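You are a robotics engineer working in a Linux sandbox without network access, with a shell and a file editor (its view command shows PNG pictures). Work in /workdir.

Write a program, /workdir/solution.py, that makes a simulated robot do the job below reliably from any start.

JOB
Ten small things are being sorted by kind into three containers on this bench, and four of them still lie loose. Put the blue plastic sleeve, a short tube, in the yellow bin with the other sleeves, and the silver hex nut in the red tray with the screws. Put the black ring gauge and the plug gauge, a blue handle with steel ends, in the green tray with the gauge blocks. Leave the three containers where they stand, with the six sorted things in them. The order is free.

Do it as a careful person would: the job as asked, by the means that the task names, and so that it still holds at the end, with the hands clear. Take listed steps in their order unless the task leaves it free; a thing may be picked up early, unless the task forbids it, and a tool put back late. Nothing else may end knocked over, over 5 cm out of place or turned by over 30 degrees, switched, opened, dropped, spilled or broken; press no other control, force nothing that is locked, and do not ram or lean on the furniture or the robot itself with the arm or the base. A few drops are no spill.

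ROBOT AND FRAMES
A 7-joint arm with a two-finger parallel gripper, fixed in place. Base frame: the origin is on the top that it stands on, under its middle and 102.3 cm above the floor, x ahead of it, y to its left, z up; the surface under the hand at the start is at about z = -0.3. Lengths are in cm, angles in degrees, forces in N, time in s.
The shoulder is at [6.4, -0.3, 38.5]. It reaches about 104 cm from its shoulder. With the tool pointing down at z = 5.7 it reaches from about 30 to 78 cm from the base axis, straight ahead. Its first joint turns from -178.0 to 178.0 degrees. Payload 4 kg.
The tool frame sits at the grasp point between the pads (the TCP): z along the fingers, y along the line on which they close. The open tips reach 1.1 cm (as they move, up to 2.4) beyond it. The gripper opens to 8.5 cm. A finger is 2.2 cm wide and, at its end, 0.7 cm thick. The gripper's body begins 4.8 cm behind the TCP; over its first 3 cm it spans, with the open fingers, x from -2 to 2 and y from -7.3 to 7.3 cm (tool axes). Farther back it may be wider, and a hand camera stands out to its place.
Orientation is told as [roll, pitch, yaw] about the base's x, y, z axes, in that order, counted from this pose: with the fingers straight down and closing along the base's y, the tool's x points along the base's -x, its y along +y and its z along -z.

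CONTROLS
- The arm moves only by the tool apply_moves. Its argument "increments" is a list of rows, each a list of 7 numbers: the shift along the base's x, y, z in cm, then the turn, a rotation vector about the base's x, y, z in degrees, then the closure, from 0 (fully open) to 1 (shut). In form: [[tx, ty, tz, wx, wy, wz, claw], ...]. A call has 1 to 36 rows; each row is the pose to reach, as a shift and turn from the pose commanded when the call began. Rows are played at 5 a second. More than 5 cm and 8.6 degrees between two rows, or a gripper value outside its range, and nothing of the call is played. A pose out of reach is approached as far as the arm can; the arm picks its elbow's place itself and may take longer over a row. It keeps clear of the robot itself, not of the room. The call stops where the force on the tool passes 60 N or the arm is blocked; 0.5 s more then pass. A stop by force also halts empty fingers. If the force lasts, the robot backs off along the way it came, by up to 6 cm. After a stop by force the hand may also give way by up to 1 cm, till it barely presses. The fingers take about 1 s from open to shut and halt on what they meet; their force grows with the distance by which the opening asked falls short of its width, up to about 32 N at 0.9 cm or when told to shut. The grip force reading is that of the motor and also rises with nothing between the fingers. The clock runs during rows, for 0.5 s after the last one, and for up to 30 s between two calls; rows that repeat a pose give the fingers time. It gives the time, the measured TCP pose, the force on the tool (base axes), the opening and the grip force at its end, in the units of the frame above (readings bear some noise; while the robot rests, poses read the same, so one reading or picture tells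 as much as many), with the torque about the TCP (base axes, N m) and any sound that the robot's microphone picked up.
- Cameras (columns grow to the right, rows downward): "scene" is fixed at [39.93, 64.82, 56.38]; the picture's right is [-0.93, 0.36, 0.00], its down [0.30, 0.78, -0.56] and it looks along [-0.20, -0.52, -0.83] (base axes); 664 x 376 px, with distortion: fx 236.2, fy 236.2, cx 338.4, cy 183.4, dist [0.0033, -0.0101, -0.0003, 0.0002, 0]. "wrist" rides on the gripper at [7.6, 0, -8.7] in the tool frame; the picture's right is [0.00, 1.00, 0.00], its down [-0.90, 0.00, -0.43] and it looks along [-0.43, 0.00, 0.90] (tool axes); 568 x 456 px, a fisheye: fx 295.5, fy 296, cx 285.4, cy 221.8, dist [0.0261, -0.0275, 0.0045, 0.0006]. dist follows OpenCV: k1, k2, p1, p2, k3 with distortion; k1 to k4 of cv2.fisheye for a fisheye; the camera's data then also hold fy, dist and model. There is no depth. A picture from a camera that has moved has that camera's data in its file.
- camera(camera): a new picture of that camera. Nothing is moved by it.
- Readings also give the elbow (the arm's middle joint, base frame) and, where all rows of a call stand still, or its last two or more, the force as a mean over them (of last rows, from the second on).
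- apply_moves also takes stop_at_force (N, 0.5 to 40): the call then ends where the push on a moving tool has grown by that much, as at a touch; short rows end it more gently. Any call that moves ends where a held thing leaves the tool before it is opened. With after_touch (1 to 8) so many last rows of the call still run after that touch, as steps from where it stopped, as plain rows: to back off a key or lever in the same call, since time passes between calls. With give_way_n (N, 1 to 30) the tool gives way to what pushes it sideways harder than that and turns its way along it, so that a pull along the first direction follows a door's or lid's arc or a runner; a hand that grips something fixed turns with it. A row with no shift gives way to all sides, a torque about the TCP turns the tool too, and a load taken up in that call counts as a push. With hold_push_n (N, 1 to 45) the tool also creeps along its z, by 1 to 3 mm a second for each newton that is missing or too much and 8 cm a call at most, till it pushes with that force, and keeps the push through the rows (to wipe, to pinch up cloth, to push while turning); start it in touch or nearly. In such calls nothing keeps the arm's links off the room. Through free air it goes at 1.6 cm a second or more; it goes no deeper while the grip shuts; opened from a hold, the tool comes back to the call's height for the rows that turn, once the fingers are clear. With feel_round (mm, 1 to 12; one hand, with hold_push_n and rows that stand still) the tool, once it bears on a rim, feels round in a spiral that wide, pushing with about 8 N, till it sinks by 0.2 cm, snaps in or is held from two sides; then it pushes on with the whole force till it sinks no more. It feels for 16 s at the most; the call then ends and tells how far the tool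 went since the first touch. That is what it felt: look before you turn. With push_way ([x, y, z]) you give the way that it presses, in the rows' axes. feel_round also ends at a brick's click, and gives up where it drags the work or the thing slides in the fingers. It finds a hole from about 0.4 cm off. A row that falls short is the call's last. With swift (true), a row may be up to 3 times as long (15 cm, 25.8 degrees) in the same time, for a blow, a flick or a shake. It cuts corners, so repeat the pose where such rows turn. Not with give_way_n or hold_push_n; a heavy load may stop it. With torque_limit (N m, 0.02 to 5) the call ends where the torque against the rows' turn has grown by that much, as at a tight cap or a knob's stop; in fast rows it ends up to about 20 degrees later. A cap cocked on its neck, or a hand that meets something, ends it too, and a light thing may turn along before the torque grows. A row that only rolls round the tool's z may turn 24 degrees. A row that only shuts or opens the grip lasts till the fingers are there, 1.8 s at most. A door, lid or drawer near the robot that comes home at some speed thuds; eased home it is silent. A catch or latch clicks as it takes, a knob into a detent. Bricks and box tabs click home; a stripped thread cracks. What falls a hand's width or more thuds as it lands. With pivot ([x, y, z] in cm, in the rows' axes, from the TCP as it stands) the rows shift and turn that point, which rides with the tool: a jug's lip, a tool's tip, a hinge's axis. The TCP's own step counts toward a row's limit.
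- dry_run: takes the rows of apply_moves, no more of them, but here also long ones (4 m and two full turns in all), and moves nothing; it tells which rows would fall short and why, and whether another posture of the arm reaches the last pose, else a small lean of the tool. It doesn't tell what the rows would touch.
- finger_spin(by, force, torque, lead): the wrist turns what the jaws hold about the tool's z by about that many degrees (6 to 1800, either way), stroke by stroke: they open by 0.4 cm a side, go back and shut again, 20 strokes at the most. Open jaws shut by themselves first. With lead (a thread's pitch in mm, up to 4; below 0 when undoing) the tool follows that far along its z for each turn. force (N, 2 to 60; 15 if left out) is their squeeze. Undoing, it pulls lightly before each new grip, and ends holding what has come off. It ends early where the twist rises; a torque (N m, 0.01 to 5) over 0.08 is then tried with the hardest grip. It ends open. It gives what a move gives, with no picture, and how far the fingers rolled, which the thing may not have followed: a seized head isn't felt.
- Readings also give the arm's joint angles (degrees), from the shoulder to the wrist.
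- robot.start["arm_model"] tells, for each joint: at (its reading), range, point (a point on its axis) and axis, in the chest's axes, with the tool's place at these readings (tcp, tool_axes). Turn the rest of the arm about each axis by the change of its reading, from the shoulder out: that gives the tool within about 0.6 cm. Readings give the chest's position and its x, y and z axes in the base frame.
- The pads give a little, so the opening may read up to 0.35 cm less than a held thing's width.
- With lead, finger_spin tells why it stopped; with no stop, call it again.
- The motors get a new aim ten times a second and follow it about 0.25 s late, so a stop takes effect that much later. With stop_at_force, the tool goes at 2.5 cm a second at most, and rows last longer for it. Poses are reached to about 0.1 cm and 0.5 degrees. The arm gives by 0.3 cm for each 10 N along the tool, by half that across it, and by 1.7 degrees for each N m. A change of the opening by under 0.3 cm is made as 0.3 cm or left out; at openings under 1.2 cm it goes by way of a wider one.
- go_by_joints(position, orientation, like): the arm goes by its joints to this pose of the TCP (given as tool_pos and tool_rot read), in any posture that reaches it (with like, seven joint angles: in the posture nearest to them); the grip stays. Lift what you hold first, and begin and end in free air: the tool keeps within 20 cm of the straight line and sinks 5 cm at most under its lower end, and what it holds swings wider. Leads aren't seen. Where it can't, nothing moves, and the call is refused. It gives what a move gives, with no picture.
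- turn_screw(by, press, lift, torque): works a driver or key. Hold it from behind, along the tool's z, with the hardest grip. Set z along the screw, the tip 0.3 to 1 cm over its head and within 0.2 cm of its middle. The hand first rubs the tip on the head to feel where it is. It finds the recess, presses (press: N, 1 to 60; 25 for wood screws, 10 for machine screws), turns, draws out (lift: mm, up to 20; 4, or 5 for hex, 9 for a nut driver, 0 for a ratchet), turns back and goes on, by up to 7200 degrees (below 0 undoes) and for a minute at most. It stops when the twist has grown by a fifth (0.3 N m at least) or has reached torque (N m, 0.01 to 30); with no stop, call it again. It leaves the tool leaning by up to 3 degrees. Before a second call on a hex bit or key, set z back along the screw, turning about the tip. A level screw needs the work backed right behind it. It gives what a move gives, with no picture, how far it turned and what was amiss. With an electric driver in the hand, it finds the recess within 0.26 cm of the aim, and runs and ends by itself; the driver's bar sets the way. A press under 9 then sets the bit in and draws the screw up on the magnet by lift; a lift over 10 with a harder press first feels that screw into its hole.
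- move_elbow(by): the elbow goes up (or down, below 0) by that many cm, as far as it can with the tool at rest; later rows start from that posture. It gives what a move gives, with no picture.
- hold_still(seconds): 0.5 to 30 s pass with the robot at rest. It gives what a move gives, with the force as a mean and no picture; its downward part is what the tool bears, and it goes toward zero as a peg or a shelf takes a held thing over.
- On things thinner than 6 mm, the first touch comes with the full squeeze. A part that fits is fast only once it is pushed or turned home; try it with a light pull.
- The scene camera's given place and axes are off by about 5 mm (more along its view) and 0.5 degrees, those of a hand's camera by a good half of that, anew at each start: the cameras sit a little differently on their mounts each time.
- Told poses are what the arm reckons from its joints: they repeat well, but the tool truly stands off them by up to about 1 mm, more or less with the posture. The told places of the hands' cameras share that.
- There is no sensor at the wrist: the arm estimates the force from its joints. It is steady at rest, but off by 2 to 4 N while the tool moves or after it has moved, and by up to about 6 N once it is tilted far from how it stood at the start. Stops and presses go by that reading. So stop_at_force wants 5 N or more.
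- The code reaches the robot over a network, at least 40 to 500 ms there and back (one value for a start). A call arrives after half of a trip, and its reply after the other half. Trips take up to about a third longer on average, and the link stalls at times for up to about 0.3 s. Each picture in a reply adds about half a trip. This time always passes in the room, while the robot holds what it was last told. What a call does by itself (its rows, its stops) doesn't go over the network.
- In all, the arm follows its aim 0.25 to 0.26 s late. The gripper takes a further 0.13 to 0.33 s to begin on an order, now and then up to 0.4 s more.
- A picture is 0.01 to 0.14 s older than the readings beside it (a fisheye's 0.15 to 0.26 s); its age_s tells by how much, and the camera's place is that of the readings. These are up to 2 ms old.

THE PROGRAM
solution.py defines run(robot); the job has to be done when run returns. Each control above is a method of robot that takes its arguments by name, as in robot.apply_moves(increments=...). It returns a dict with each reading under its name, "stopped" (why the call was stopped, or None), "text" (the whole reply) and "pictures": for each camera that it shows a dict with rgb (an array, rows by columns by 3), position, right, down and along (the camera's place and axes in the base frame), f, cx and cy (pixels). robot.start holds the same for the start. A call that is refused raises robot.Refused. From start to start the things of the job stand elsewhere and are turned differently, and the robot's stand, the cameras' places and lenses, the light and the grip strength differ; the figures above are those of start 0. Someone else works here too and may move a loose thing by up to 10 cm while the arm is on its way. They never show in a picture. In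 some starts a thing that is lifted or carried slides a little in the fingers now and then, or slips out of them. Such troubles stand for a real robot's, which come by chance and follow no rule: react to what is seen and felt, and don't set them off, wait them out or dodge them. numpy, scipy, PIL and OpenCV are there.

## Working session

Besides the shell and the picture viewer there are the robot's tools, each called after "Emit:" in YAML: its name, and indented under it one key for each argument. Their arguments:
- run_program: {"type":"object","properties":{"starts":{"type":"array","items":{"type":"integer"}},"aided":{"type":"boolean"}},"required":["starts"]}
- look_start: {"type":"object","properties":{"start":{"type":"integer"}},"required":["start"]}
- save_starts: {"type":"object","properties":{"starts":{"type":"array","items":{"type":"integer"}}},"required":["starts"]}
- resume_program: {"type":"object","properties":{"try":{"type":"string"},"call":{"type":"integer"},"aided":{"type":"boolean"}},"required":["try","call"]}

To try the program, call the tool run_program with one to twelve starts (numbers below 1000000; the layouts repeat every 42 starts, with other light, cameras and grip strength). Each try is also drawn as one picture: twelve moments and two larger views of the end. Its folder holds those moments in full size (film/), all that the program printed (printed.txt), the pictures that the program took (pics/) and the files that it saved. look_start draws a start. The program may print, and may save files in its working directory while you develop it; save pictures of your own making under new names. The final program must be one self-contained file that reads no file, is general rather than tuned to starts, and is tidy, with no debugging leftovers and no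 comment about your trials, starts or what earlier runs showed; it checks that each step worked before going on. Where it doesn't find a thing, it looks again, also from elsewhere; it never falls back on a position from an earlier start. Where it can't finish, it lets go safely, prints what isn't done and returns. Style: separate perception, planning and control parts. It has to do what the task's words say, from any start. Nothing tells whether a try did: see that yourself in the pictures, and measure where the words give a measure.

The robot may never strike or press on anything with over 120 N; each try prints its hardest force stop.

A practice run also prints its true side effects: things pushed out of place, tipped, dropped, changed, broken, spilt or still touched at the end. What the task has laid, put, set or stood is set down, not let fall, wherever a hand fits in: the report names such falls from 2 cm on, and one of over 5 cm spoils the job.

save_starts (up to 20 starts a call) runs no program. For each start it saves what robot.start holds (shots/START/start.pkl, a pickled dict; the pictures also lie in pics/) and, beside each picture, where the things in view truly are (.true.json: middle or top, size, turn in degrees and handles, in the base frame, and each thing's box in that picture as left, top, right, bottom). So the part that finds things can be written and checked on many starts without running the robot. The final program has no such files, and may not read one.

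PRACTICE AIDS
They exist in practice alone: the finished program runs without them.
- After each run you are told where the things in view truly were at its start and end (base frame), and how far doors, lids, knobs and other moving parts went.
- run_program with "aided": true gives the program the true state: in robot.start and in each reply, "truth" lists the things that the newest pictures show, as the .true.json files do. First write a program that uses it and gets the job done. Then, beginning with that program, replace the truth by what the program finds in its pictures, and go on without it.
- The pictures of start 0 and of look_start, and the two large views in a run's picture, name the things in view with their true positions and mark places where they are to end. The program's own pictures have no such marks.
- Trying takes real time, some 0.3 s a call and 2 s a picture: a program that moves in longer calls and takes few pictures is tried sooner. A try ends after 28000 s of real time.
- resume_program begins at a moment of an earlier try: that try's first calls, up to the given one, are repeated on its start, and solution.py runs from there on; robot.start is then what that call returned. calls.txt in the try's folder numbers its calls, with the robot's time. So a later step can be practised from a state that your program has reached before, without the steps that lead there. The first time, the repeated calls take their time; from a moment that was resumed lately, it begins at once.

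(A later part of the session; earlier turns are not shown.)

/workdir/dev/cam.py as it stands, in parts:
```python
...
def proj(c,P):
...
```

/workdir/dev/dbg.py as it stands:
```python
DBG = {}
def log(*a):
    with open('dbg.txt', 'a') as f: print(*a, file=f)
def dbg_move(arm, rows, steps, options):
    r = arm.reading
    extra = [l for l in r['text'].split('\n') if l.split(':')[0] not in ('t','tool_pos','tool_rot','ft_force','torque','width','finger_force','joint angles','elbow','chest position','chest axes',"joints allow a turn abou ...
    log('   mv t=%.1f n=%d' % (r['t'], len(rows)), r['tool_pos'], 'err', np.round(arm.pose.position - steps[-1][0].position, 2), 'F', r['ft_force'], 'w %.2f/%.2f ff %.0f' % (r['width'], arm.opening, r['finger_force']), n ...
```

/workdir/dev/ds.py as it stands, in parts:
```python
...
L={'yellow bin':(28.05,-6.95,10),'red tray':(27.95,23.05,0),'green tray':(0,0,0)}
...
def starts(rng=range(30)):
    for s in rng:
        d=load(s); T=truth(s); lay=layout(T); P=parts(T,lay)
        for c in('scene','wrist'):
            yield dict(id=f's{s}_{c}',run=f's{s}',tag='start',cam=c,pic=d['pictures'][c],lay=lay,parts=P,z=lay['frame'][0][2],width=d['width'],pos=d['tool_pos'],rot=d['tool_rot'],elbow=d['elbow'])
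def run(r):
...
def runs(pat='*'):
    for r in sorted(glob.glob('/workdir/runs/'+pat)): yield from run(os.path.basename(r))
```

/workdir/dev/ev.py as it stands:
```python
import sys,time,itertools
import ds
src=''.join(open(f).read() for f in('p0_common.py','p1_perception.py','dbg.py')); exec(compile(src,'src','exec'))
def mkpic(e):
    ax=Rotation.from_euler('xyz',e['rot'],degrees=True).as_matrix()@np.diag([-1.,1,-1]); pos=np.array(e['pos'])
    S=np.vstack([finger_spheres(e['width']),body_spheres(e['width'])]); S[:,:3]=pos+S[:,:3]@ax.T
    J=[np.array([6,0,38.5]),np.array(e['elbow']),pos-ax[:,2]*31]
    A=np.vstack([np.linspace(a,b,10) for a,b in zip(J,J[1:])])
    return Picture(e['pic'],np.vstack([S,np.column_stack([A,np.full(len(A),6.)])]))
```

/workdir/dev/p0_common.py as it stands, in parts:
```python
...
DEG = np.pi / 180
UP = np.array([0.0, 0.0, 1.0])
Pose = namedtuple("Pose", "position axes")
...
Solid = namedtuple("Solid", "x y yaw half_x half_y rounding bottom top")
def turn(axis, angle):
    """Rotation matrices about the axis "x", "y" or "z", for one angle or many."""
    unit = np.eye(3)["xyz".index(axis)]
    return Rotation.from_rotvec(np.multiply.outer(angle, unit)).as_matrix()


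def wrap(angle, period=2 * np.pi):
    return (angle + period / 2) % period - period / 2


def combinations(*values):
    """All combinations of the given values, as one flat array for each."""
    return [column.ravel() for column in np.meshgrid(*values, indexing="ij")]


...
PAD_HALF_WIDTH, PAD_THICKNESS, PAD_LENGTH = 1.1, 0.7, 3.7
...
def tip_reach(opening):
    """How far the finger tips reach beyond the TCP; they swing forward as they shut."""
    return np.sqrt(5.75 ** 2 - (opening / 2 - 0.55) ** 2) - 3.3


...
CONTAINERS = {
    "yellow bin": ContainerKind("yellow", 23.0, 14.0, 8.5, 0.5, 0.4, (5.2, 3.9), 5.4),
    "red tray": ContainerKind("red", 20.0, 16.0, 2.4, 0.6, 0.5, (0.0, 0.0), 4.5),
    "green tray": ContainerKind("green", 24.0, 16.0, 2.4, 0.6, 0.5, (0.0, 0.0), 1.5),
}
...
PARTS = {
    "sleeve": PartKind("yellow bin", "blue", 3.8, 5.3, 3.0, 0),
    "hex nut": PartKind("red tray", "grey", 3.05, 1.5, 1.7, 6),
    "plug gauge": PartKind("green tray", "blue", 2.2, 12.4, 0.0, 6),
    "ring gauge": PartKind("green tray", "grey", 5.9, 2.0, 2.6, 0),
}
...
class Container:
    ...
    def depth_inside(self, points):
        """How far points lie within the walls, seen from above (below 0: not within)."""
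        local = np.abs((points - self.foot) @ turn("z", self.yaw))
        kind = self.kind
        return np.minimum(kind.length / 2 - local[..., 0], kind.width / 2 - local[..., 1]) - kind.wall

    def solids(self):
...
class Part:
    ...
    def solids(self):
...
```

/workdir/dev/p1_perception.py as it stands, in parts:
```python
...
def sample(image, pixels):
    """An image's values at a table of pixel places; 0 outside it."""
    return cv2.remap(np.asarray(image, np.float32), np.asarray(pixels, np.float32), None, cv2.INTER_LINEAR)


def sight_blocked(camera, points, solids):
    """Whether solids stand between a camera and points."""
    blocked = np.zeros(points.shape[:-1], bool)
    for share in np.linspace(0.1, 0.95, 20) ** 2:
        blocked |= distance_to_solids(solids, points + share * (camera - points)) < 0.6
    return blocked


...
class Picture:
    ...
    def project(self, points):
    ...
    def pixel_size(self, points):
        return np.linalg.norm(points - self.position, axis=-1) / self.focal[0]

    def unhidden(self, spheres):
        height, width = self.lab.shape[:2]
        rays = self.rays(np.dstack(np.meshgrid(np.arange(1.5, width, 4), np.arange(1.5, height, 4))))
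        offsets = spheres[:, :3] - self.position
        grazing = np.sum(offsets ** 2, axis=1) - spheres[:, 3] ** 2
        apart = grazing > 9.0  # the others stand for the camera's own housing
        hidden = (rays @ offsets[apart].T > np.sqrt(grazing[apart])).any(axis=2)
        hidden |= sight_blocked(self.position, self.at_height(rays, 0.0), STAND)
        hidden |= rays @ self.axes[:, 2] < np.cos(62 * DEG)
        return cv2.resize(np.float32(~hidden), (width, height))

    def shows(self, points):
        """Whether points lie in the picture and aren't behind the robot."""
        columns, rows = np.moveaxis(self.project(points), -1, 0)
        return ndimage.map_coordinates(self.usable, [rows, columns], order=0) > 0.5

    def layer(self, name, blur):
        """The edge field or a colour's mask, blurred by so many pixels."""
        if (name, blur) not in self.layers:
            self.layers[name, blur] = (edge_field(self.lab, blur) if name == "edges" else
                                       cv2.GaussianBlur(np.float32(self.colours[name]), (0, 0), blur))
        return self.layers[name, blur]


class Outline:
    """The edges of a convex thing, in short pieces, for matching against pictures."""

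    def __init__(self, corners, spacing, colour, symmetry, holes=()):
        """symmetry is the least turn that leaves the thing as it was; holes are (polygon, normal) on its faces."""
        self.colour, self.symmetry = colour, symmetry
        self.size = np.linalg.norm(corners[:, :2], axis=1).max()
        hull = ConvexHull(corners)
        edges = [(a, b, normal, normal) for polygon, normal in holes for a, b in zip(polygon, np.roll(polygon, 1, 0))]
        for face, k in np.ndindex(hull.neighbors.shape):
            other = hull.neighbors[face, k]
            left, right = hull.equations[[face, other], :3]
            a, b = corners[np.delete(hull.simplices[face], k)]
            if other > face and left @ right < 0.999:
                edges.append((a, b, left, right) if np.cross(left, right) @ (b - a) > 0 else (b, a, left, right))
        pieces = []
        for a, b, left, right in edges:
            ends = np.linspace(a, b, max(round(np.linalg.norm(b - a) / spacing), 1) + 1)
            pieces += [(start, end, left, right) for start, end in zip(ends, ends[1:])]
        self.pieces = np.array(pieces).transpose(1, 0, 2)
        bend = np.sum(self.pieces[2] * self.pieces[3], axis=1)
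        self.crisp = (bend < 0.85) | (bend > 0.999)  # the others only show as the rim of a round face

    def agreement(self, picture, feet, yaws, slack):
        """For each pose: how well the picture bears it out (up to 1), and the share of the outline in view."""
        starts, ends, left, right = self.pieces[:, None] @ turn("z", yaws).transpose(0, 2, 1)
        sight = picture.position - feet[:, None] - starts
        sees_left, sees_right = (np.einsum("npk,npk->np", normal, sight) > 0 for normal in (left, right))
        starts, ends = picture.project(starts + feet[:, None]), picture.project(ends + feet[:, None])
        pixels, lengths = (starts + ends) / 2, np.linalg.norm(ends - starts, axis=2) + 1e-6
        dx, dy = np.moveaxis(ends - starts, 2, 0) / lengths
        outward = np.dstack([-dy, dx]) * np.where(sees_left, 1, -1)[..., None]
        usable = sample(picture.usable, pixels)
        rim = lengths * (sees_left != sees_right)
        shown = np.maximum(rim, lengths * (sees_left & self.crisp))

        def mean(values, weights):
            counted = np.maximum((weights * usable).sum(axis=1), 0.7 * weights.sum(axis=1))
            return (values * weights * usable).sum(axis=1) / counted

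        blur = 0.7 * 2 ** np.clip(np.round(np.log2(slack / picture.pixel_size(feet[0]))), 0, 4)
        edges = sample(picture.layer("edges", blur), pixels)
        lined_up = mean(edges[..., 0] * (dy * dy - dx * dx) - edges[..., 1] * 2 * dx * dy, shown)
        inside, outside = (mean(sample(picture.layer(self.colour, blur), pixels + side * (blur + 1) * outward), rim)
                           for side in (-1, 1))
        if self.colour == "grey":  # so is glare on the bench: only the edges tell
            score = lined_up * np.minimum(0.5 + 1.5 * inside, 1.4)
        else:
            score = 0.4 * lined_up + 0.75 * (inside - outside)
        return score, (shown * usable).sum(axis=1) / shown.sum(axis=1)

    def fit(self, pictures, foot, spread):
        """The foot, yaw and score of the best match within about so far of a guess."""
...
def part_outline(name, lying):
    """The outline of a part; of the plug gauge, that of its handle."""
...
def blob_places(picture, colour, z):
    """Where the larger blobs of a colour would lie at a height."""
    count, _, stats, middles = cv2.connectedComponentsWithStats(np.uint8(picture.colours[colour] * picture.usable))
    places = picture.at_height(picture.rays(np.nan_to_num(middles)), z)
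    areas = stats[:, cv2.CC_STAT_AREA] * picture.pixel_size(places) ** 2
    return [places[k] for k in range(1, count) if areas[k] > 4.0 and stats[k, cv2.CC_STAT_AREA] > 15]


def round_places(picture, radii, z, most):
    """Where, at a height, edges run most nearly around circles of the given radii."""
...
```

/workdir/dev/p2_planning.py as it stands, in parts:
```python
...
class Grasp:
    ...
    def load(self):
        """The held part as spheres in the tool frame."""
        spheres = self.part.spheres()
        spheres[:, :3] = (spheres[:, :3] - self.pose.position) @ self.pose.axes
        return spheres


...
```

View /workdir/dev/m1.png

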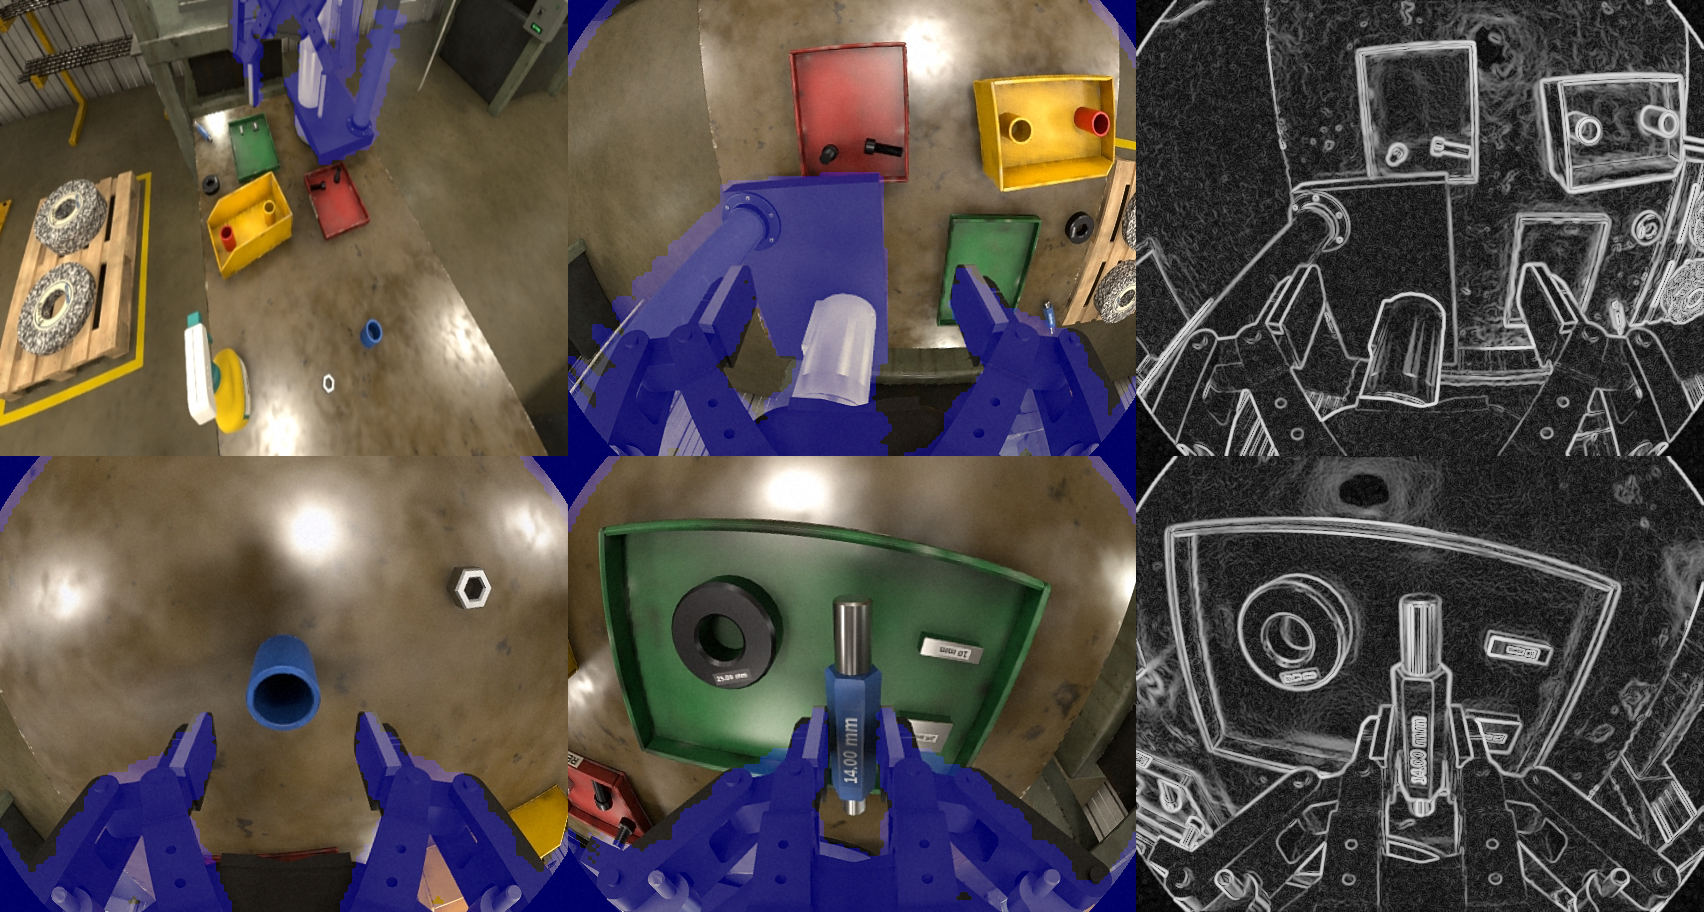

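```bash
cd /workdir/dev; sed -i 's/grazing = np.sum(offsets \*\* 2, axis=1) - spheres\[:, 3\] \*\* 2/grazing = np.sum(offsets ** 2, axis=1) - (1.2 * spheres[:, 3] + 0.25) ** 2/; s/apart = grazing > 9.0/apart = grazing > 16.0/' p1_perception.py
cat > t2.py <<'E'
exec(open('ev.py').read())
import pickle
R=[]; t0=time.time(); n=0
for e in itertools.chain(ds.starts(),ds.runs('00[56]*')):
    if e['tag'].split()[0] in('grip','held'): continue
    p=mkpic(e); z=e['z']; n+=1
    C=[Container(k,*e['lay'][k]) for k in CONTAINERS]
    rest=lambda q:np.array([q[0],q[1],max([z]+[c.floor_z for c in C if c.depth_inside(q)>0])])
    for name,k in PARTS.items():
        seeds=blob_places(p,'blue',z+1.8) if k.colour=='blue' else round_places(p,np.array([k.diameter,k.bore])/2*(.92 if k.sides else 1),z+k.length,5)
        t=e['parts'].get(name)
        if t is None: continue
        tc=np.array(t['centre']); tl=name=='plug gauge' or 45<t['tilt']<135
        if name=='plug gauge': tc=tc-.5*turn('z',t['yaw']*DEG)[:,0]
        share=part_outline(name,tl).agreement(p,rest(tc)[None],np.array([t['yaw']*DEG]),.1)[1][0]
        hid=sight_blocked(p.position,tc[None]+UP*.8,[s for c in C for s in c.solids()]+[Solid(*e['lay']['bottle'][0][:2],e['lay']['bottle'][1],6,3,2,0,27)])[0]
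        F=[]
        for s in seeds:
            if np.linalg.norm(s[:2])>120: continue
            for ly in ([True] if name=='plug gauge' else [False,True]):
                f,y,sc=part_outline(name,ly).fit([p],rest(s),2.0 if k.colour=='blue' or ly else .7)
                F.append(dict(foot=f,yaw=y,score=sc,lying=ly,err=(f-tc)[:2],eyaw=wrap(y-t['yaw']*DEG,part_outline(name,ly).symmetry or 1)/DEG,px=p.pixel_size(f),loc=((f-e['lay']['frame'][0])@turn('z',e['lay']['frame'][1]))[:2]))
        R.append(dict(id=e['id'],tag=e['tag'],cam=e['cam'],name=name,share=share,hid=hid,px=p.pixel_size(tc),lying=tl,F=F,right=p.axes[:,0]))
print((time.time()-t0)/n,n); pickle.dump(R,open('R.pkl','wb'))
E
cat > t2r.py <<'E'
import pickle,numpy as np
R=pickle.load(open('R.pkl','rb')); pc=lambda v,q:' '.join('%.2f'%x for x in np.percentile(v,q)) if len(v) else '-'
for name in('sleeve','plug gauge','hex nut','ring gauge'):
  print(name)
  for cam,lo,hi in(('wrist',0,.11),('wrist',.11,.18),('wrist',.18,.26),('wrist',.26,.5),('scene',0,1)):
    tol=1.3 if cam=='wrist' else 3
    r=[x for x in R if x['name']==name and x['cam']==cam]
    T=[max([f for f in x['F'] if np.linalg.norm(f['err'])<tol and f['lying']==x['lying']],key=lambda f:f['score'],default=None) for x in r if lo<x['px']<=hi and x['share']>.9 and not x['hid']]
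    fp=[[f['score'] for x in r for f in x['F'] if np.linalg.norm(f['err'])>3 and lo<f['px']<=hi and f['lying']==l] for l in(0,1)]
    wp=[f['score'] for x in r for f in x['F'] if np.linalg.norm(f['err'])<3 and lo<f['px']<=hi and f['lying']!=x['lying']]
    print(' ',cam,hi,len(T),'miss',sum(t is None for t in T),'true',pc([t['score'] for t in T if t],[0,10,50]),'| err',pc([np.linalg.norm(t['err']) for t in T if t],[50,100]),'yaw',pc([abs(t['eyaw']) for t in T if t],[90]),'| fp up',pc(fp[0],[90,99,100]),'ly',pc(fp[1],[90,99,100]),'wrongpose',pc(wp,[50,100]))
E
python t2.py; python t2r.py
```

```text
0.47202767334975204 231
sleeve
  wrist 0.11 28 miss 1 true 0.38 0.79 0.93 | err 0.22 0.59 yaw 22.59 | fp up 0.22 0.28 0.30 ly 0.40 0.45 0.46 wrongpose 0.37 0.54
  wrist 0.18 40 miss 8 true 0.48 0.59 0.98 | err 0.21 1.22 yaw 24.93 | fp up 0.41 0.46 0.46 ly 0.60 0.69 0.71 wrongpose 0.49 0.85
  wrist 0.26 17 miss 0 true 0.86 0.91 0.97 | err 0.31 0.85 yaw 24.92 | fp up 0.31 0.36 0.37 ly 0.44 0.47 0.48 wrongpose 0.79 0.92
  wrist 0.5 0 miss 0 true - | err - yaw - | fp up 0.25 0.26 0.26 ly 0.40 0.40 0.40 wrongpose 0.86 0.86
  scene 1 37 miss 0 true 0.87 0.91 0.97 | err 0.88 2.29 yaw 26.34 | fp up 0.32 0.36 0.37 ly 0.45 0.88 0.89 wrongpose 0.80 0.93
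plug gauge
  wrist 0.11 47 miss 0 true 0.65 0.81 0.94 | err 0.21 0.85 yaw 1.05 | fp up - ly 0.30 0.34 0.36 wrongpose -
  wrist 0.18 20 miss 1 true 0.80 0.82 0.89 | err 0.28 0.60 yaw 1.26 | fp up - ly 0.47 0.58 0.60 wrongpose -
  wrist 0.26 16 miss 0 true 0.31 0.63 0.78 | err 0.56 1.28 yaw 3.50 | fp up - ly 0.54 0.68 0.68 wrongpose -
  wrist 0.5 3 miss 1 true 0.86 0.87 0.88 | err 0.40 0.66 yaw 1.08 | fp up - ly 0.62 0.63 0.64 wrongpose -
  scene 1 36 miss 2 true 0.62 0.72 0.85 | err 0.91 2.57 yaw 3.23 | fp up - ly 0.57 0.75 0.77 wrongpose -
hex nut
  wrist 0.11 36 miss 0 true 0.64 0.73 0.93 | err 0.24 0.61 yaw 2.98 | fp up 0.50 0.66 0.70 ly 0.53 0.67 0.69 wrongpose 0.44 0.54
  wrist 0.18 32 miss 0 true 0.62 0.72 0.84 | err 0.27 1.02 yaw 3.95 | fp up 0.44 0.60 0.70 ly 0.54 0.67 0.71 wrongpose 0.47 0.72
  wrist 0.26 22 miss 0 true 0.46 0.57 0.71 | err 0.32 0.83 yaw 3.88 | fp up 0.41 0.58 0.62 ly 0.53 0.59 0.64 wrongpose 0.51 0.61
  wrist 0.5 0 miss 0 true - | err - yaw - | fp up 0.43 0.45 0.46 ly 0.55 0.69 0.71 wrongpose -
  scene 1 34 miss 2 true 0.31 0.55 0.72 | err 0.91 2.03 yaw 5.62 | fp up 0.49 0.63 0.65 ly 0.52 0.62 0.66 wrongpose 0.49 0.62
ring gauge
  wrist 0.11 34 miss 0 true 0.60 0.78 0.91 | err 0.23 0.73 yaw 26.00 | fp up 0.32 0.49 0.52 ly 0.45 0.64 0.79 wrongpose 0.27 0.56
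  wrist 0.18 19 miss 0 true 0.68 0.77 0.83 | err 0.43 1.03 yaw 25.90 | fp up 0.40 0.50 0.56 ly 0.47 0.76 0.82 wrongpose 0.42 0.62
  wrist 0.26 23 miss 1 true 0.70 0.72 0.81 | err 0.37 0.97 yaw 25.47 | fp up 0.50 0.62 0.65 ly 0.55 0.76 0.77 wrongpose 0.52 0.66
  wrist 0.5 1 miss 1 true - | err - yaw - | fp up 0.60 0.67 0.68 ly 0.55 0.61 0.62 wrongpose -
  scene 1 37 miss 0 true 0.40 0.75 0.84 | err 0.74 2.44 yaw 26.04 | fp up 0.45 0.72 0.74 ly 0.54 0.67 0.75 wrongpose 0.62 0.76
```

```bash
cd /workdir/dev; cat > t2v.py <<'E'
exec(open('ev.py').read())
import pickle
R=pickle.load(open('R.pkl','rb')); E={e['id']:e for e in itertools.chain(ds.starts(),ds.runs(sys.argv[1] if len(sys.argv)>1 else '00[56]*'))}
def crop(x,p,txt):
    e=E[x['id']]; uv=ds.proj(e['pic'],p); s=int(max(12/(np.linalg.norm(p-e['pic']['position'])/e['pic']['f']),40))
    a=cv2.resize(cv2.getRectSubPix(e['pic']['rgb'],(s,s),tuple(map(float,uv))),(130,130),interpolation=cv2.INTER_CUBIC)
    cv2.putText(a,txt,(2,12),0,.4,(0,255,255)); cv2.putText(a,x['id'].replace('_start','s').replace('_wrist','w').replace('_scene','s'),(2,126),0,.35,(0,255,255)); return a
rows=[]
def row(L): rows.append(np.hstack(L[:13]+[np.zeros((130,130,3),np.uint8)]*(13-len(L[:13]))))
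for name in PARTS:
    r=[x for x in R if x['name']==name and x['cam']=='wrist']
    best=lambda x:max([f['score'] for f in x['F'] if np.linalg.norm(f['err'])<1.3 and f['lying']==x['lying']],default=0)
    row([crop(x,np.array(E[x['id']]['parts'][name]['centre']),'T %.2f'%best(x)) for x in sorted([x for x in r if x['share']>.9 and not x['hid'] and x['px']<.26],key=best)[:13]])
    if PARTS[name].colour=='grey':
      for l in(0,1):
        F=sorted([(f['score'],i,j) for i,x in enumerate(r) for j,f in enumerate(x['F']) if np.linalg.norm(f['err'])>3 and f['lying']==l and f['px']<.26])[::-1]
        row([crop(r[i],r[i]['F'][j]['foot']+UP*Part(name,0,0,l).height/2,'F%s %.2f'%('l'*l,s)) for s,i,j in F[:13]])
cv2.imwrite('m1.png',np.vstack(rows)[...,::-1])
E
python t2v.py
```

```text
(no output)
```

View /workdir/dev/m1.png

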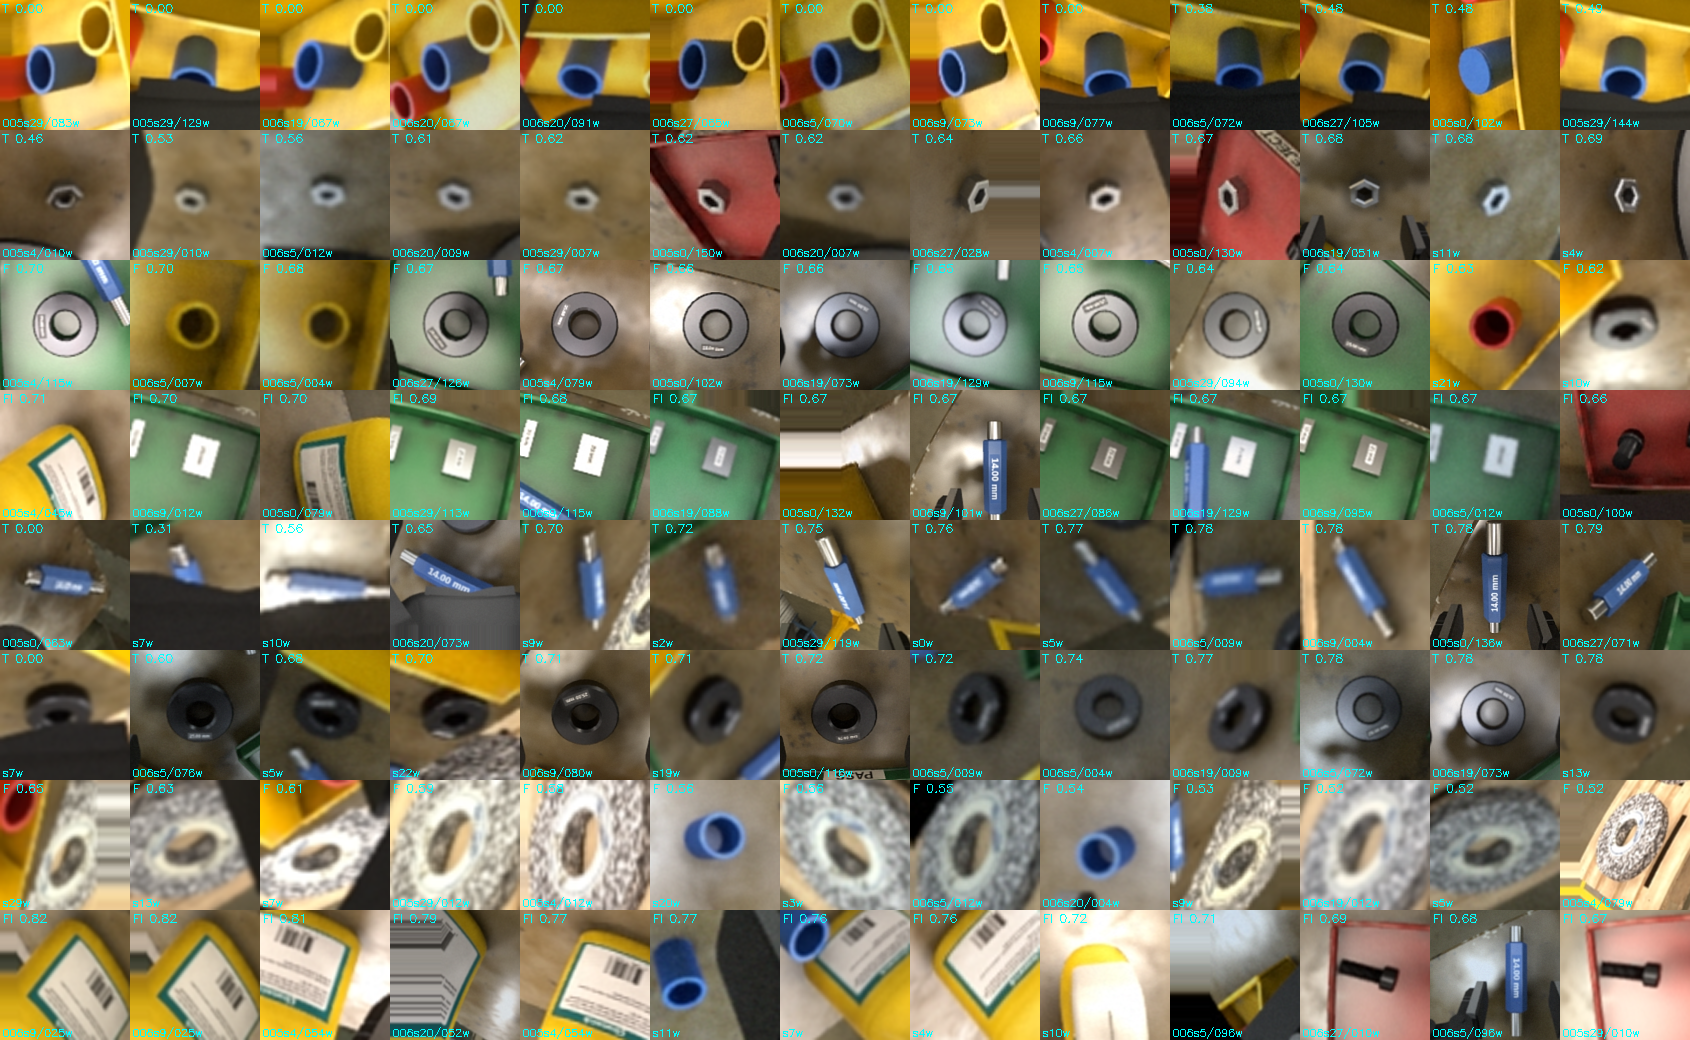

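```bash
cd /workdir/dev; cat > t3.py <<'E'
exec(open('ev.py').read())
ims=[]
for r in('005_start0','005_start29','006_start5','006_start19'):
    E=[e for e in ds.run(r) if e['cam']=='wrist' and e['width']>8.4][:5]; e=E[0]
    a=np.mean([x['pic']['rgb'] for x in E],0); ax=Rotation.from_euler('xyz',e['rot'],degrees=True).as_matrix()@np.diag([-1.,1,-1])
    print(r,(e['pic']['position']-e['pos'])@ax,e['width'])
    a=cv2.resize(np.uint8(255*(a/255)**.6),None,fx=4,fy=4,interpolation=cv2.INTER_CUBIC); w=e['width']; t=tip_reach(w)
    for s in(-1,1):
        P=np.array([(1.1,s*w/2,t-3.7),(1.1,s*w/2,t),(-1.1,s*w/2,t),(-1.1,s*w/2,t-3.7),(1.1,s*(w/2+.7),t),(1.1,s*(w/2+.7),t-3.7)])
        for u in ds.proj(e['pic'],e['pos']+P@ax.T): cv2.circle(a,tuple(np.int32(u*4+1.5)),3,(255,0,0),-1)
    ims.append(np.hstack([a[235*4:345*4,110*4:215*4],a[235*4:345*4,355*4:460*4]]))
cv2.imwrite('m1.png',np.vstack([np.hstack(ims[:2]),np.hstack(ims[2:])])[...,::-1])
E
python t3.py
```

```text
005_start0 [ 7.68471351  0.02129335 -8.55776986] 8.53
005_start29 [ 7.70154374  0.02488467 -8.54364704] 8.52
006_start5 [ 7.66484965  0.01332766 -8.58132869] 8.52
006_start19 [ 7.68271279  0.02219014 -8.57716921] 8.52
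```

View /workdir/dev/m1.png

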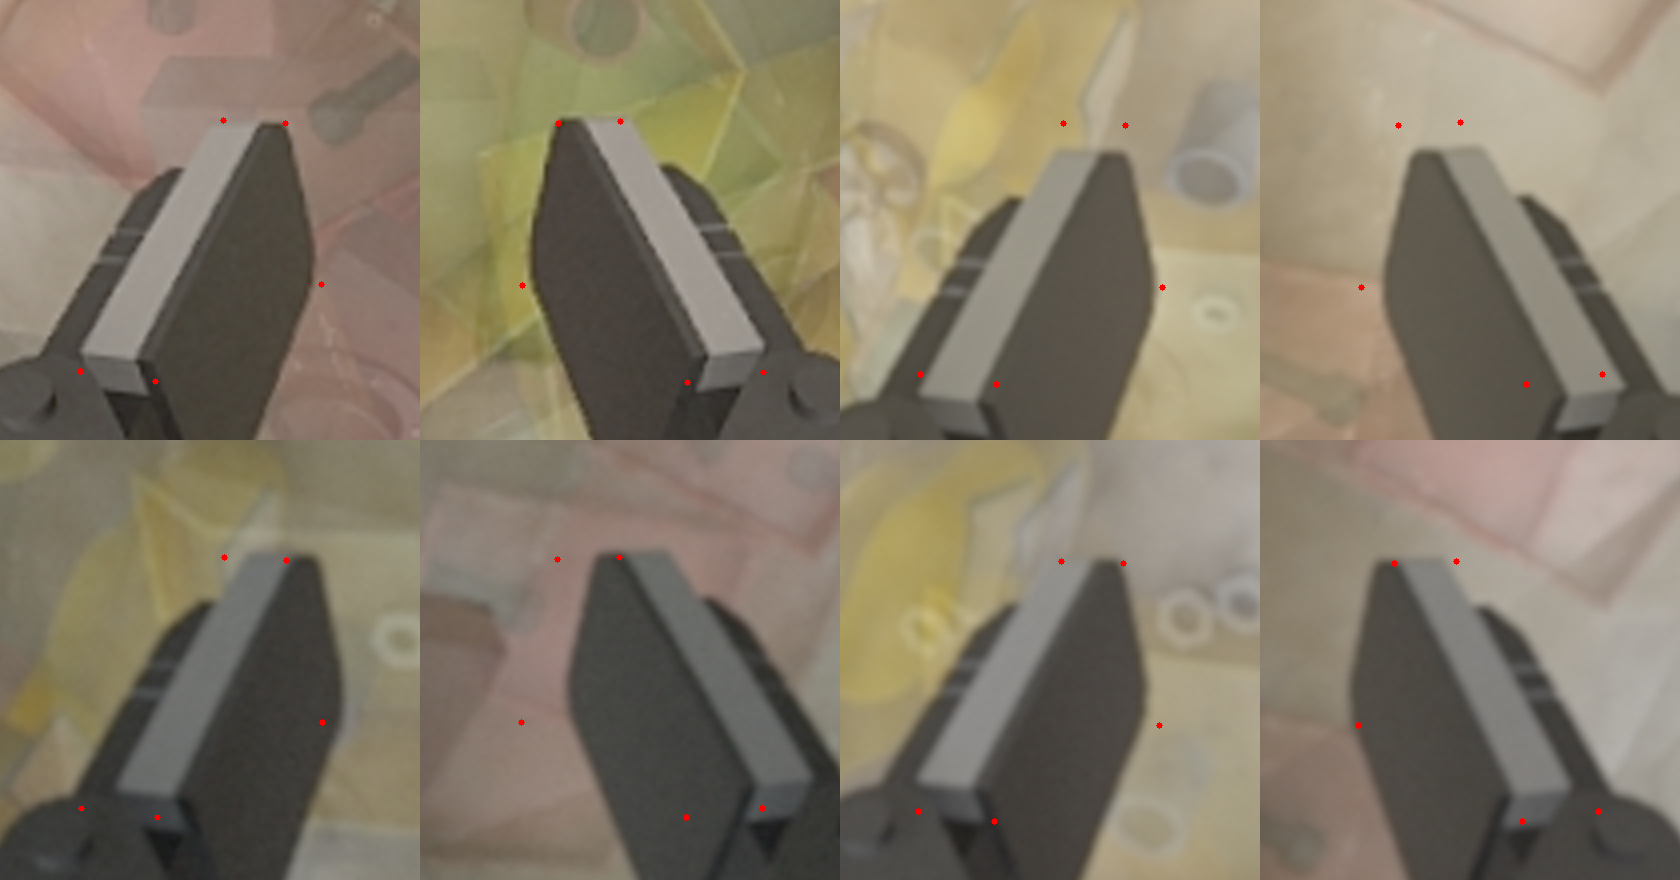

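```bash
cd /workdir/dev; python - <<'E'
s=open('p1_perception.py').read()
s=s.replace('''        return self.layers[name, blur]

''','''        return self.layers[name, blur]

    def edge_support(self, starts, ends, slack):
        """How well the picture's edges run along short lines, given by the pixels of their ends."""
        dx, dy = np.moveaxis(ends - starts, -1, 0)
        edges = sample(self.layer("edges", slack), (starts + ends) / 2)
        return (edges[..., 0] * (dy * dy - dx * dx) - edges[..., 1] * 2 * dx * dy) / (dx * dx + dy * dy + 1e-9)


def hand_camera_error(picture, tool, opening):
    """How far the hand camera sits off its told place, in the tool frame, judged by the pads' edges."""
    side, tip, front = opening / 2, tip_reach(opening), PAD_HALF_WIDTH
    rubber, back, root = side + 0.17, side + 0.75, tip - PAD_LENGTH
    lines = [[(front, rubber, tip), (front, rubber, root), (front, back, root), (front, back, tip),
              (front, side, tip), (-front, side, tip), (-front, side, tip - 2)]] * np.array([[[1, 1, 1]], [[1, -1, 1]]])
    marks = np.linspace(lines[:, :-1], lines[:, 1:], 7)
    error = np.zeros(3)
    for step, count, blur in ((0.1, 8, 1.4), (0.03, 4, 0.7)):
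        errors = error + np.column_stack(combinations(*[np.arange(-count, count + 1) * step] * 3))
        starts, ends = (picture.project(tool.position + (points.reshape(-1, 3) - errors[:, None]) @ tool.axes.T)
                        for points in (marks[:-1], marks[1:]))
        error = errors[picture.edge_support(starts, ends, blur).mean(axis=1).argmax()]
    return error

''',1).replace('def edge_support(self, starts, ends, slack)','def edge_support(self, starts, ends, blur)').replace('self.layer("edges", slack)','self.layer("edges", blur)')
s=s.replace('''        edges = sample(picture.layer("edges", blur), pixels)
        lined_up = mean(edges[..., 0] * (dy * dy - dx * dx) - edges[..., 1] * 2 * dx * dy, shown)
''','''        lined_up = mean(picture.edge_support(starts, ends, blur), shown)
''')
open('p1_perception.py','w').write(s)
E
cat >> ev.py <<'E'
def tool(e): return Pose(np.array(e['pos']),Rotation.from_euler('xyz',e['rot'],degrees=True).as_matrix()@np.diag([-1.,1,-1]))
E
cat > t4.py <<'E'
exec(open('ev.py').read())
O={}
for e in ds.starts():
    if e['cam']=='wrist': O[e['run']]=hand_camera_error(mkpic(e),tool(e),e['width'])
v=np.array(list(O.values())); print(v.mean(0),v.std(0),np.abs(v-v.mean(0)).max(0))
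from scipy.optimize import least_squares
for r in '005_start0 005_start4 005_start29 006_start5 006_start9 006_start19 006_start20 006_start27'.split():
    E=[e for e in ds.run(r) if e['cam']=='wrist']; o=O['s'+r.split('start')[1]]; rep=np.array([hand_camera_error(mkpic(e),tool(e),e['width']) for e in E[:4]])
    D=[]
    for e in E:
        k,_,name=e['tag'].partition(' ')
        if k not in('near','hover','placed','over','high'): continue
        p=mkpic(e)
        for name,t in e['parts'].items():
            tl=name=='plug gauge' or 45<t['tilt']<135; tc=np.array(t['centre'])-(name=='plug gauge')*.5*turn('z',t['yaw']*DEG)[:,0]
            if not p.shows(tc[None])[0] or p.pixel_size(tc)>.2: continue
            f,y,sc=part_outline(name,tl).fit([p],np.array([*tc[:2],t['foot_top_z'][0]]),1.)
            if sc>.75:
                d=tc-p.position; D.append((tool(e).axes,d,(f-tc)*[1,1,0],k))
    def res(x):
        out=[]
        for A,d,err,k in D:
            c=err+A@x[:3]+np.cross(A@x[3:],d); out.append((c-d*c[2]/d[2])[:2])
        return np.array(out)
    x=least_squares(lambda x:np.r_[res(x).ravel(),x[:3]*.2,x[3:]*10],np.zeros(6),loss='soft_l1',f_scale=.1).x
    hv=np.array([d[3]=='hover' and np.linalg.norm(d[1])<19 for d in D]); nr=np.array([d[3]=='near' and np.linalg.norm(d[1])<27 for d in D]); m=lambda x:[np.linalg.norm(res(x)[s],axis=1).mean().round(2).item() for s in(hv,nr)]
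    print(r,'pads',(o-v.mean(0)).round(2),'rep',(rep-o).mean(0).round(2),rep.std(0).round(2),'fit',x[:3].round(2),(x[3:]/DEG).round(2),'raw',m(x*0),'cal',m(np.r_[o,0,0,0]),'cal0',m(np.r_[o-v.mean(0),0,0,0]),'best',m(x))
E
python t4.py
```

```text
[-0.04566667 -0.04333333  0.099     ] [0.22801584 0.15565632 0.29323881] [0.68433333 0.38666667 0.701     ]
005_start0 pads [-0.05  0.04 -0.03] rep [-0.02 -0.02 -0.1 ] [0.03 0.03 0.02] fit [-0.24  0.01 -0.19] [-0.35  0.2   0.18] raw [0.29, 0.25] cal [0.23, 0.2] cal0 [0.22, 0.18] best [0.08, 0.09]
005_start4 pads [ 0.12  0.11 -0.2 ] rep [0.06 0.02 0.12] [0.01 0.02 0.1 ] fit [ 0.    0.19 -0.09] [ 0.12 -0.01  0.09] raw [0.15, 0.18] cal [0.08, 0.15] cal0 [0.07, 0.17] best [0.09, 0.12]
005_start29 pads [ 0.05 -0.06  0.4 ] rep [ 0.01  0.   -0.03] [0.01 0.02 0.04] fit [-0.06 -0.18  0.18] [-0.33 -0.01 -0.15] raw [0.1, 0.09] cal [0.2, 0.18] cal0 [0.2, 0.19] best [0.07, 0.08]
006_start5 pads [-0.18 -0.39  0.01] rep [-0.04  0.02 -0.03] [0.02 0.01 0.05] fit [-0.3  -0.44  0.08] [-0.17 -0.3   0.04] raw [0.55, 0.64] cal [0.2, 0.31] cal0 [0.2, 0.35] best [0.06, 0.18]
006_start9 pads [-0.12 -0.02  0.24] rep [-0.    0.04  0.08] [0.02 0.01 0.08] fit [-0.34  0.12  0.29] [0.12 0.14 0.43] raw [0.22, 0.24] cal [0.17, 0.19] cal0 [0.16, 0.18] best [0.05, 0.09]
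006_start19 pads [ 0.08  0.24 -0.36] rep [-0.   -0.07 -0.01] [0.03 0.02 0.02] fit [-0.06  0.29 -0.29] [0.46 0.04 0.18] raw [0.19, 0.22] cal [0.09, 0.18] cal0 [0.11, 0.2] best [0.09, 0.17]
006_start20 pads [-0.18 -0.03 -0.04] rep [ 0.04 -0.03  0.06] [0.02 0.02 0.06] fit [-0.22 -0.12 -0.14] [ 0.07  0.12 -0.15] raw [0.24, 0.28] cal [0.05, 0.12] cal0 [0.09, 0.15] best [0.03, 0.08]
006_start27 pads [-0.01 -0.16 -0.07] rep [0.02 0.02 0.03] [0.02 0.02 0.09] fit [-0.13 -0.23 -0.07] [-0.35 -0.03 -0.07] raw [0.22, 0.2] cal [0.15, 0.17] cal0 [0.13, 0.16] best [0.06, 0.06]
```

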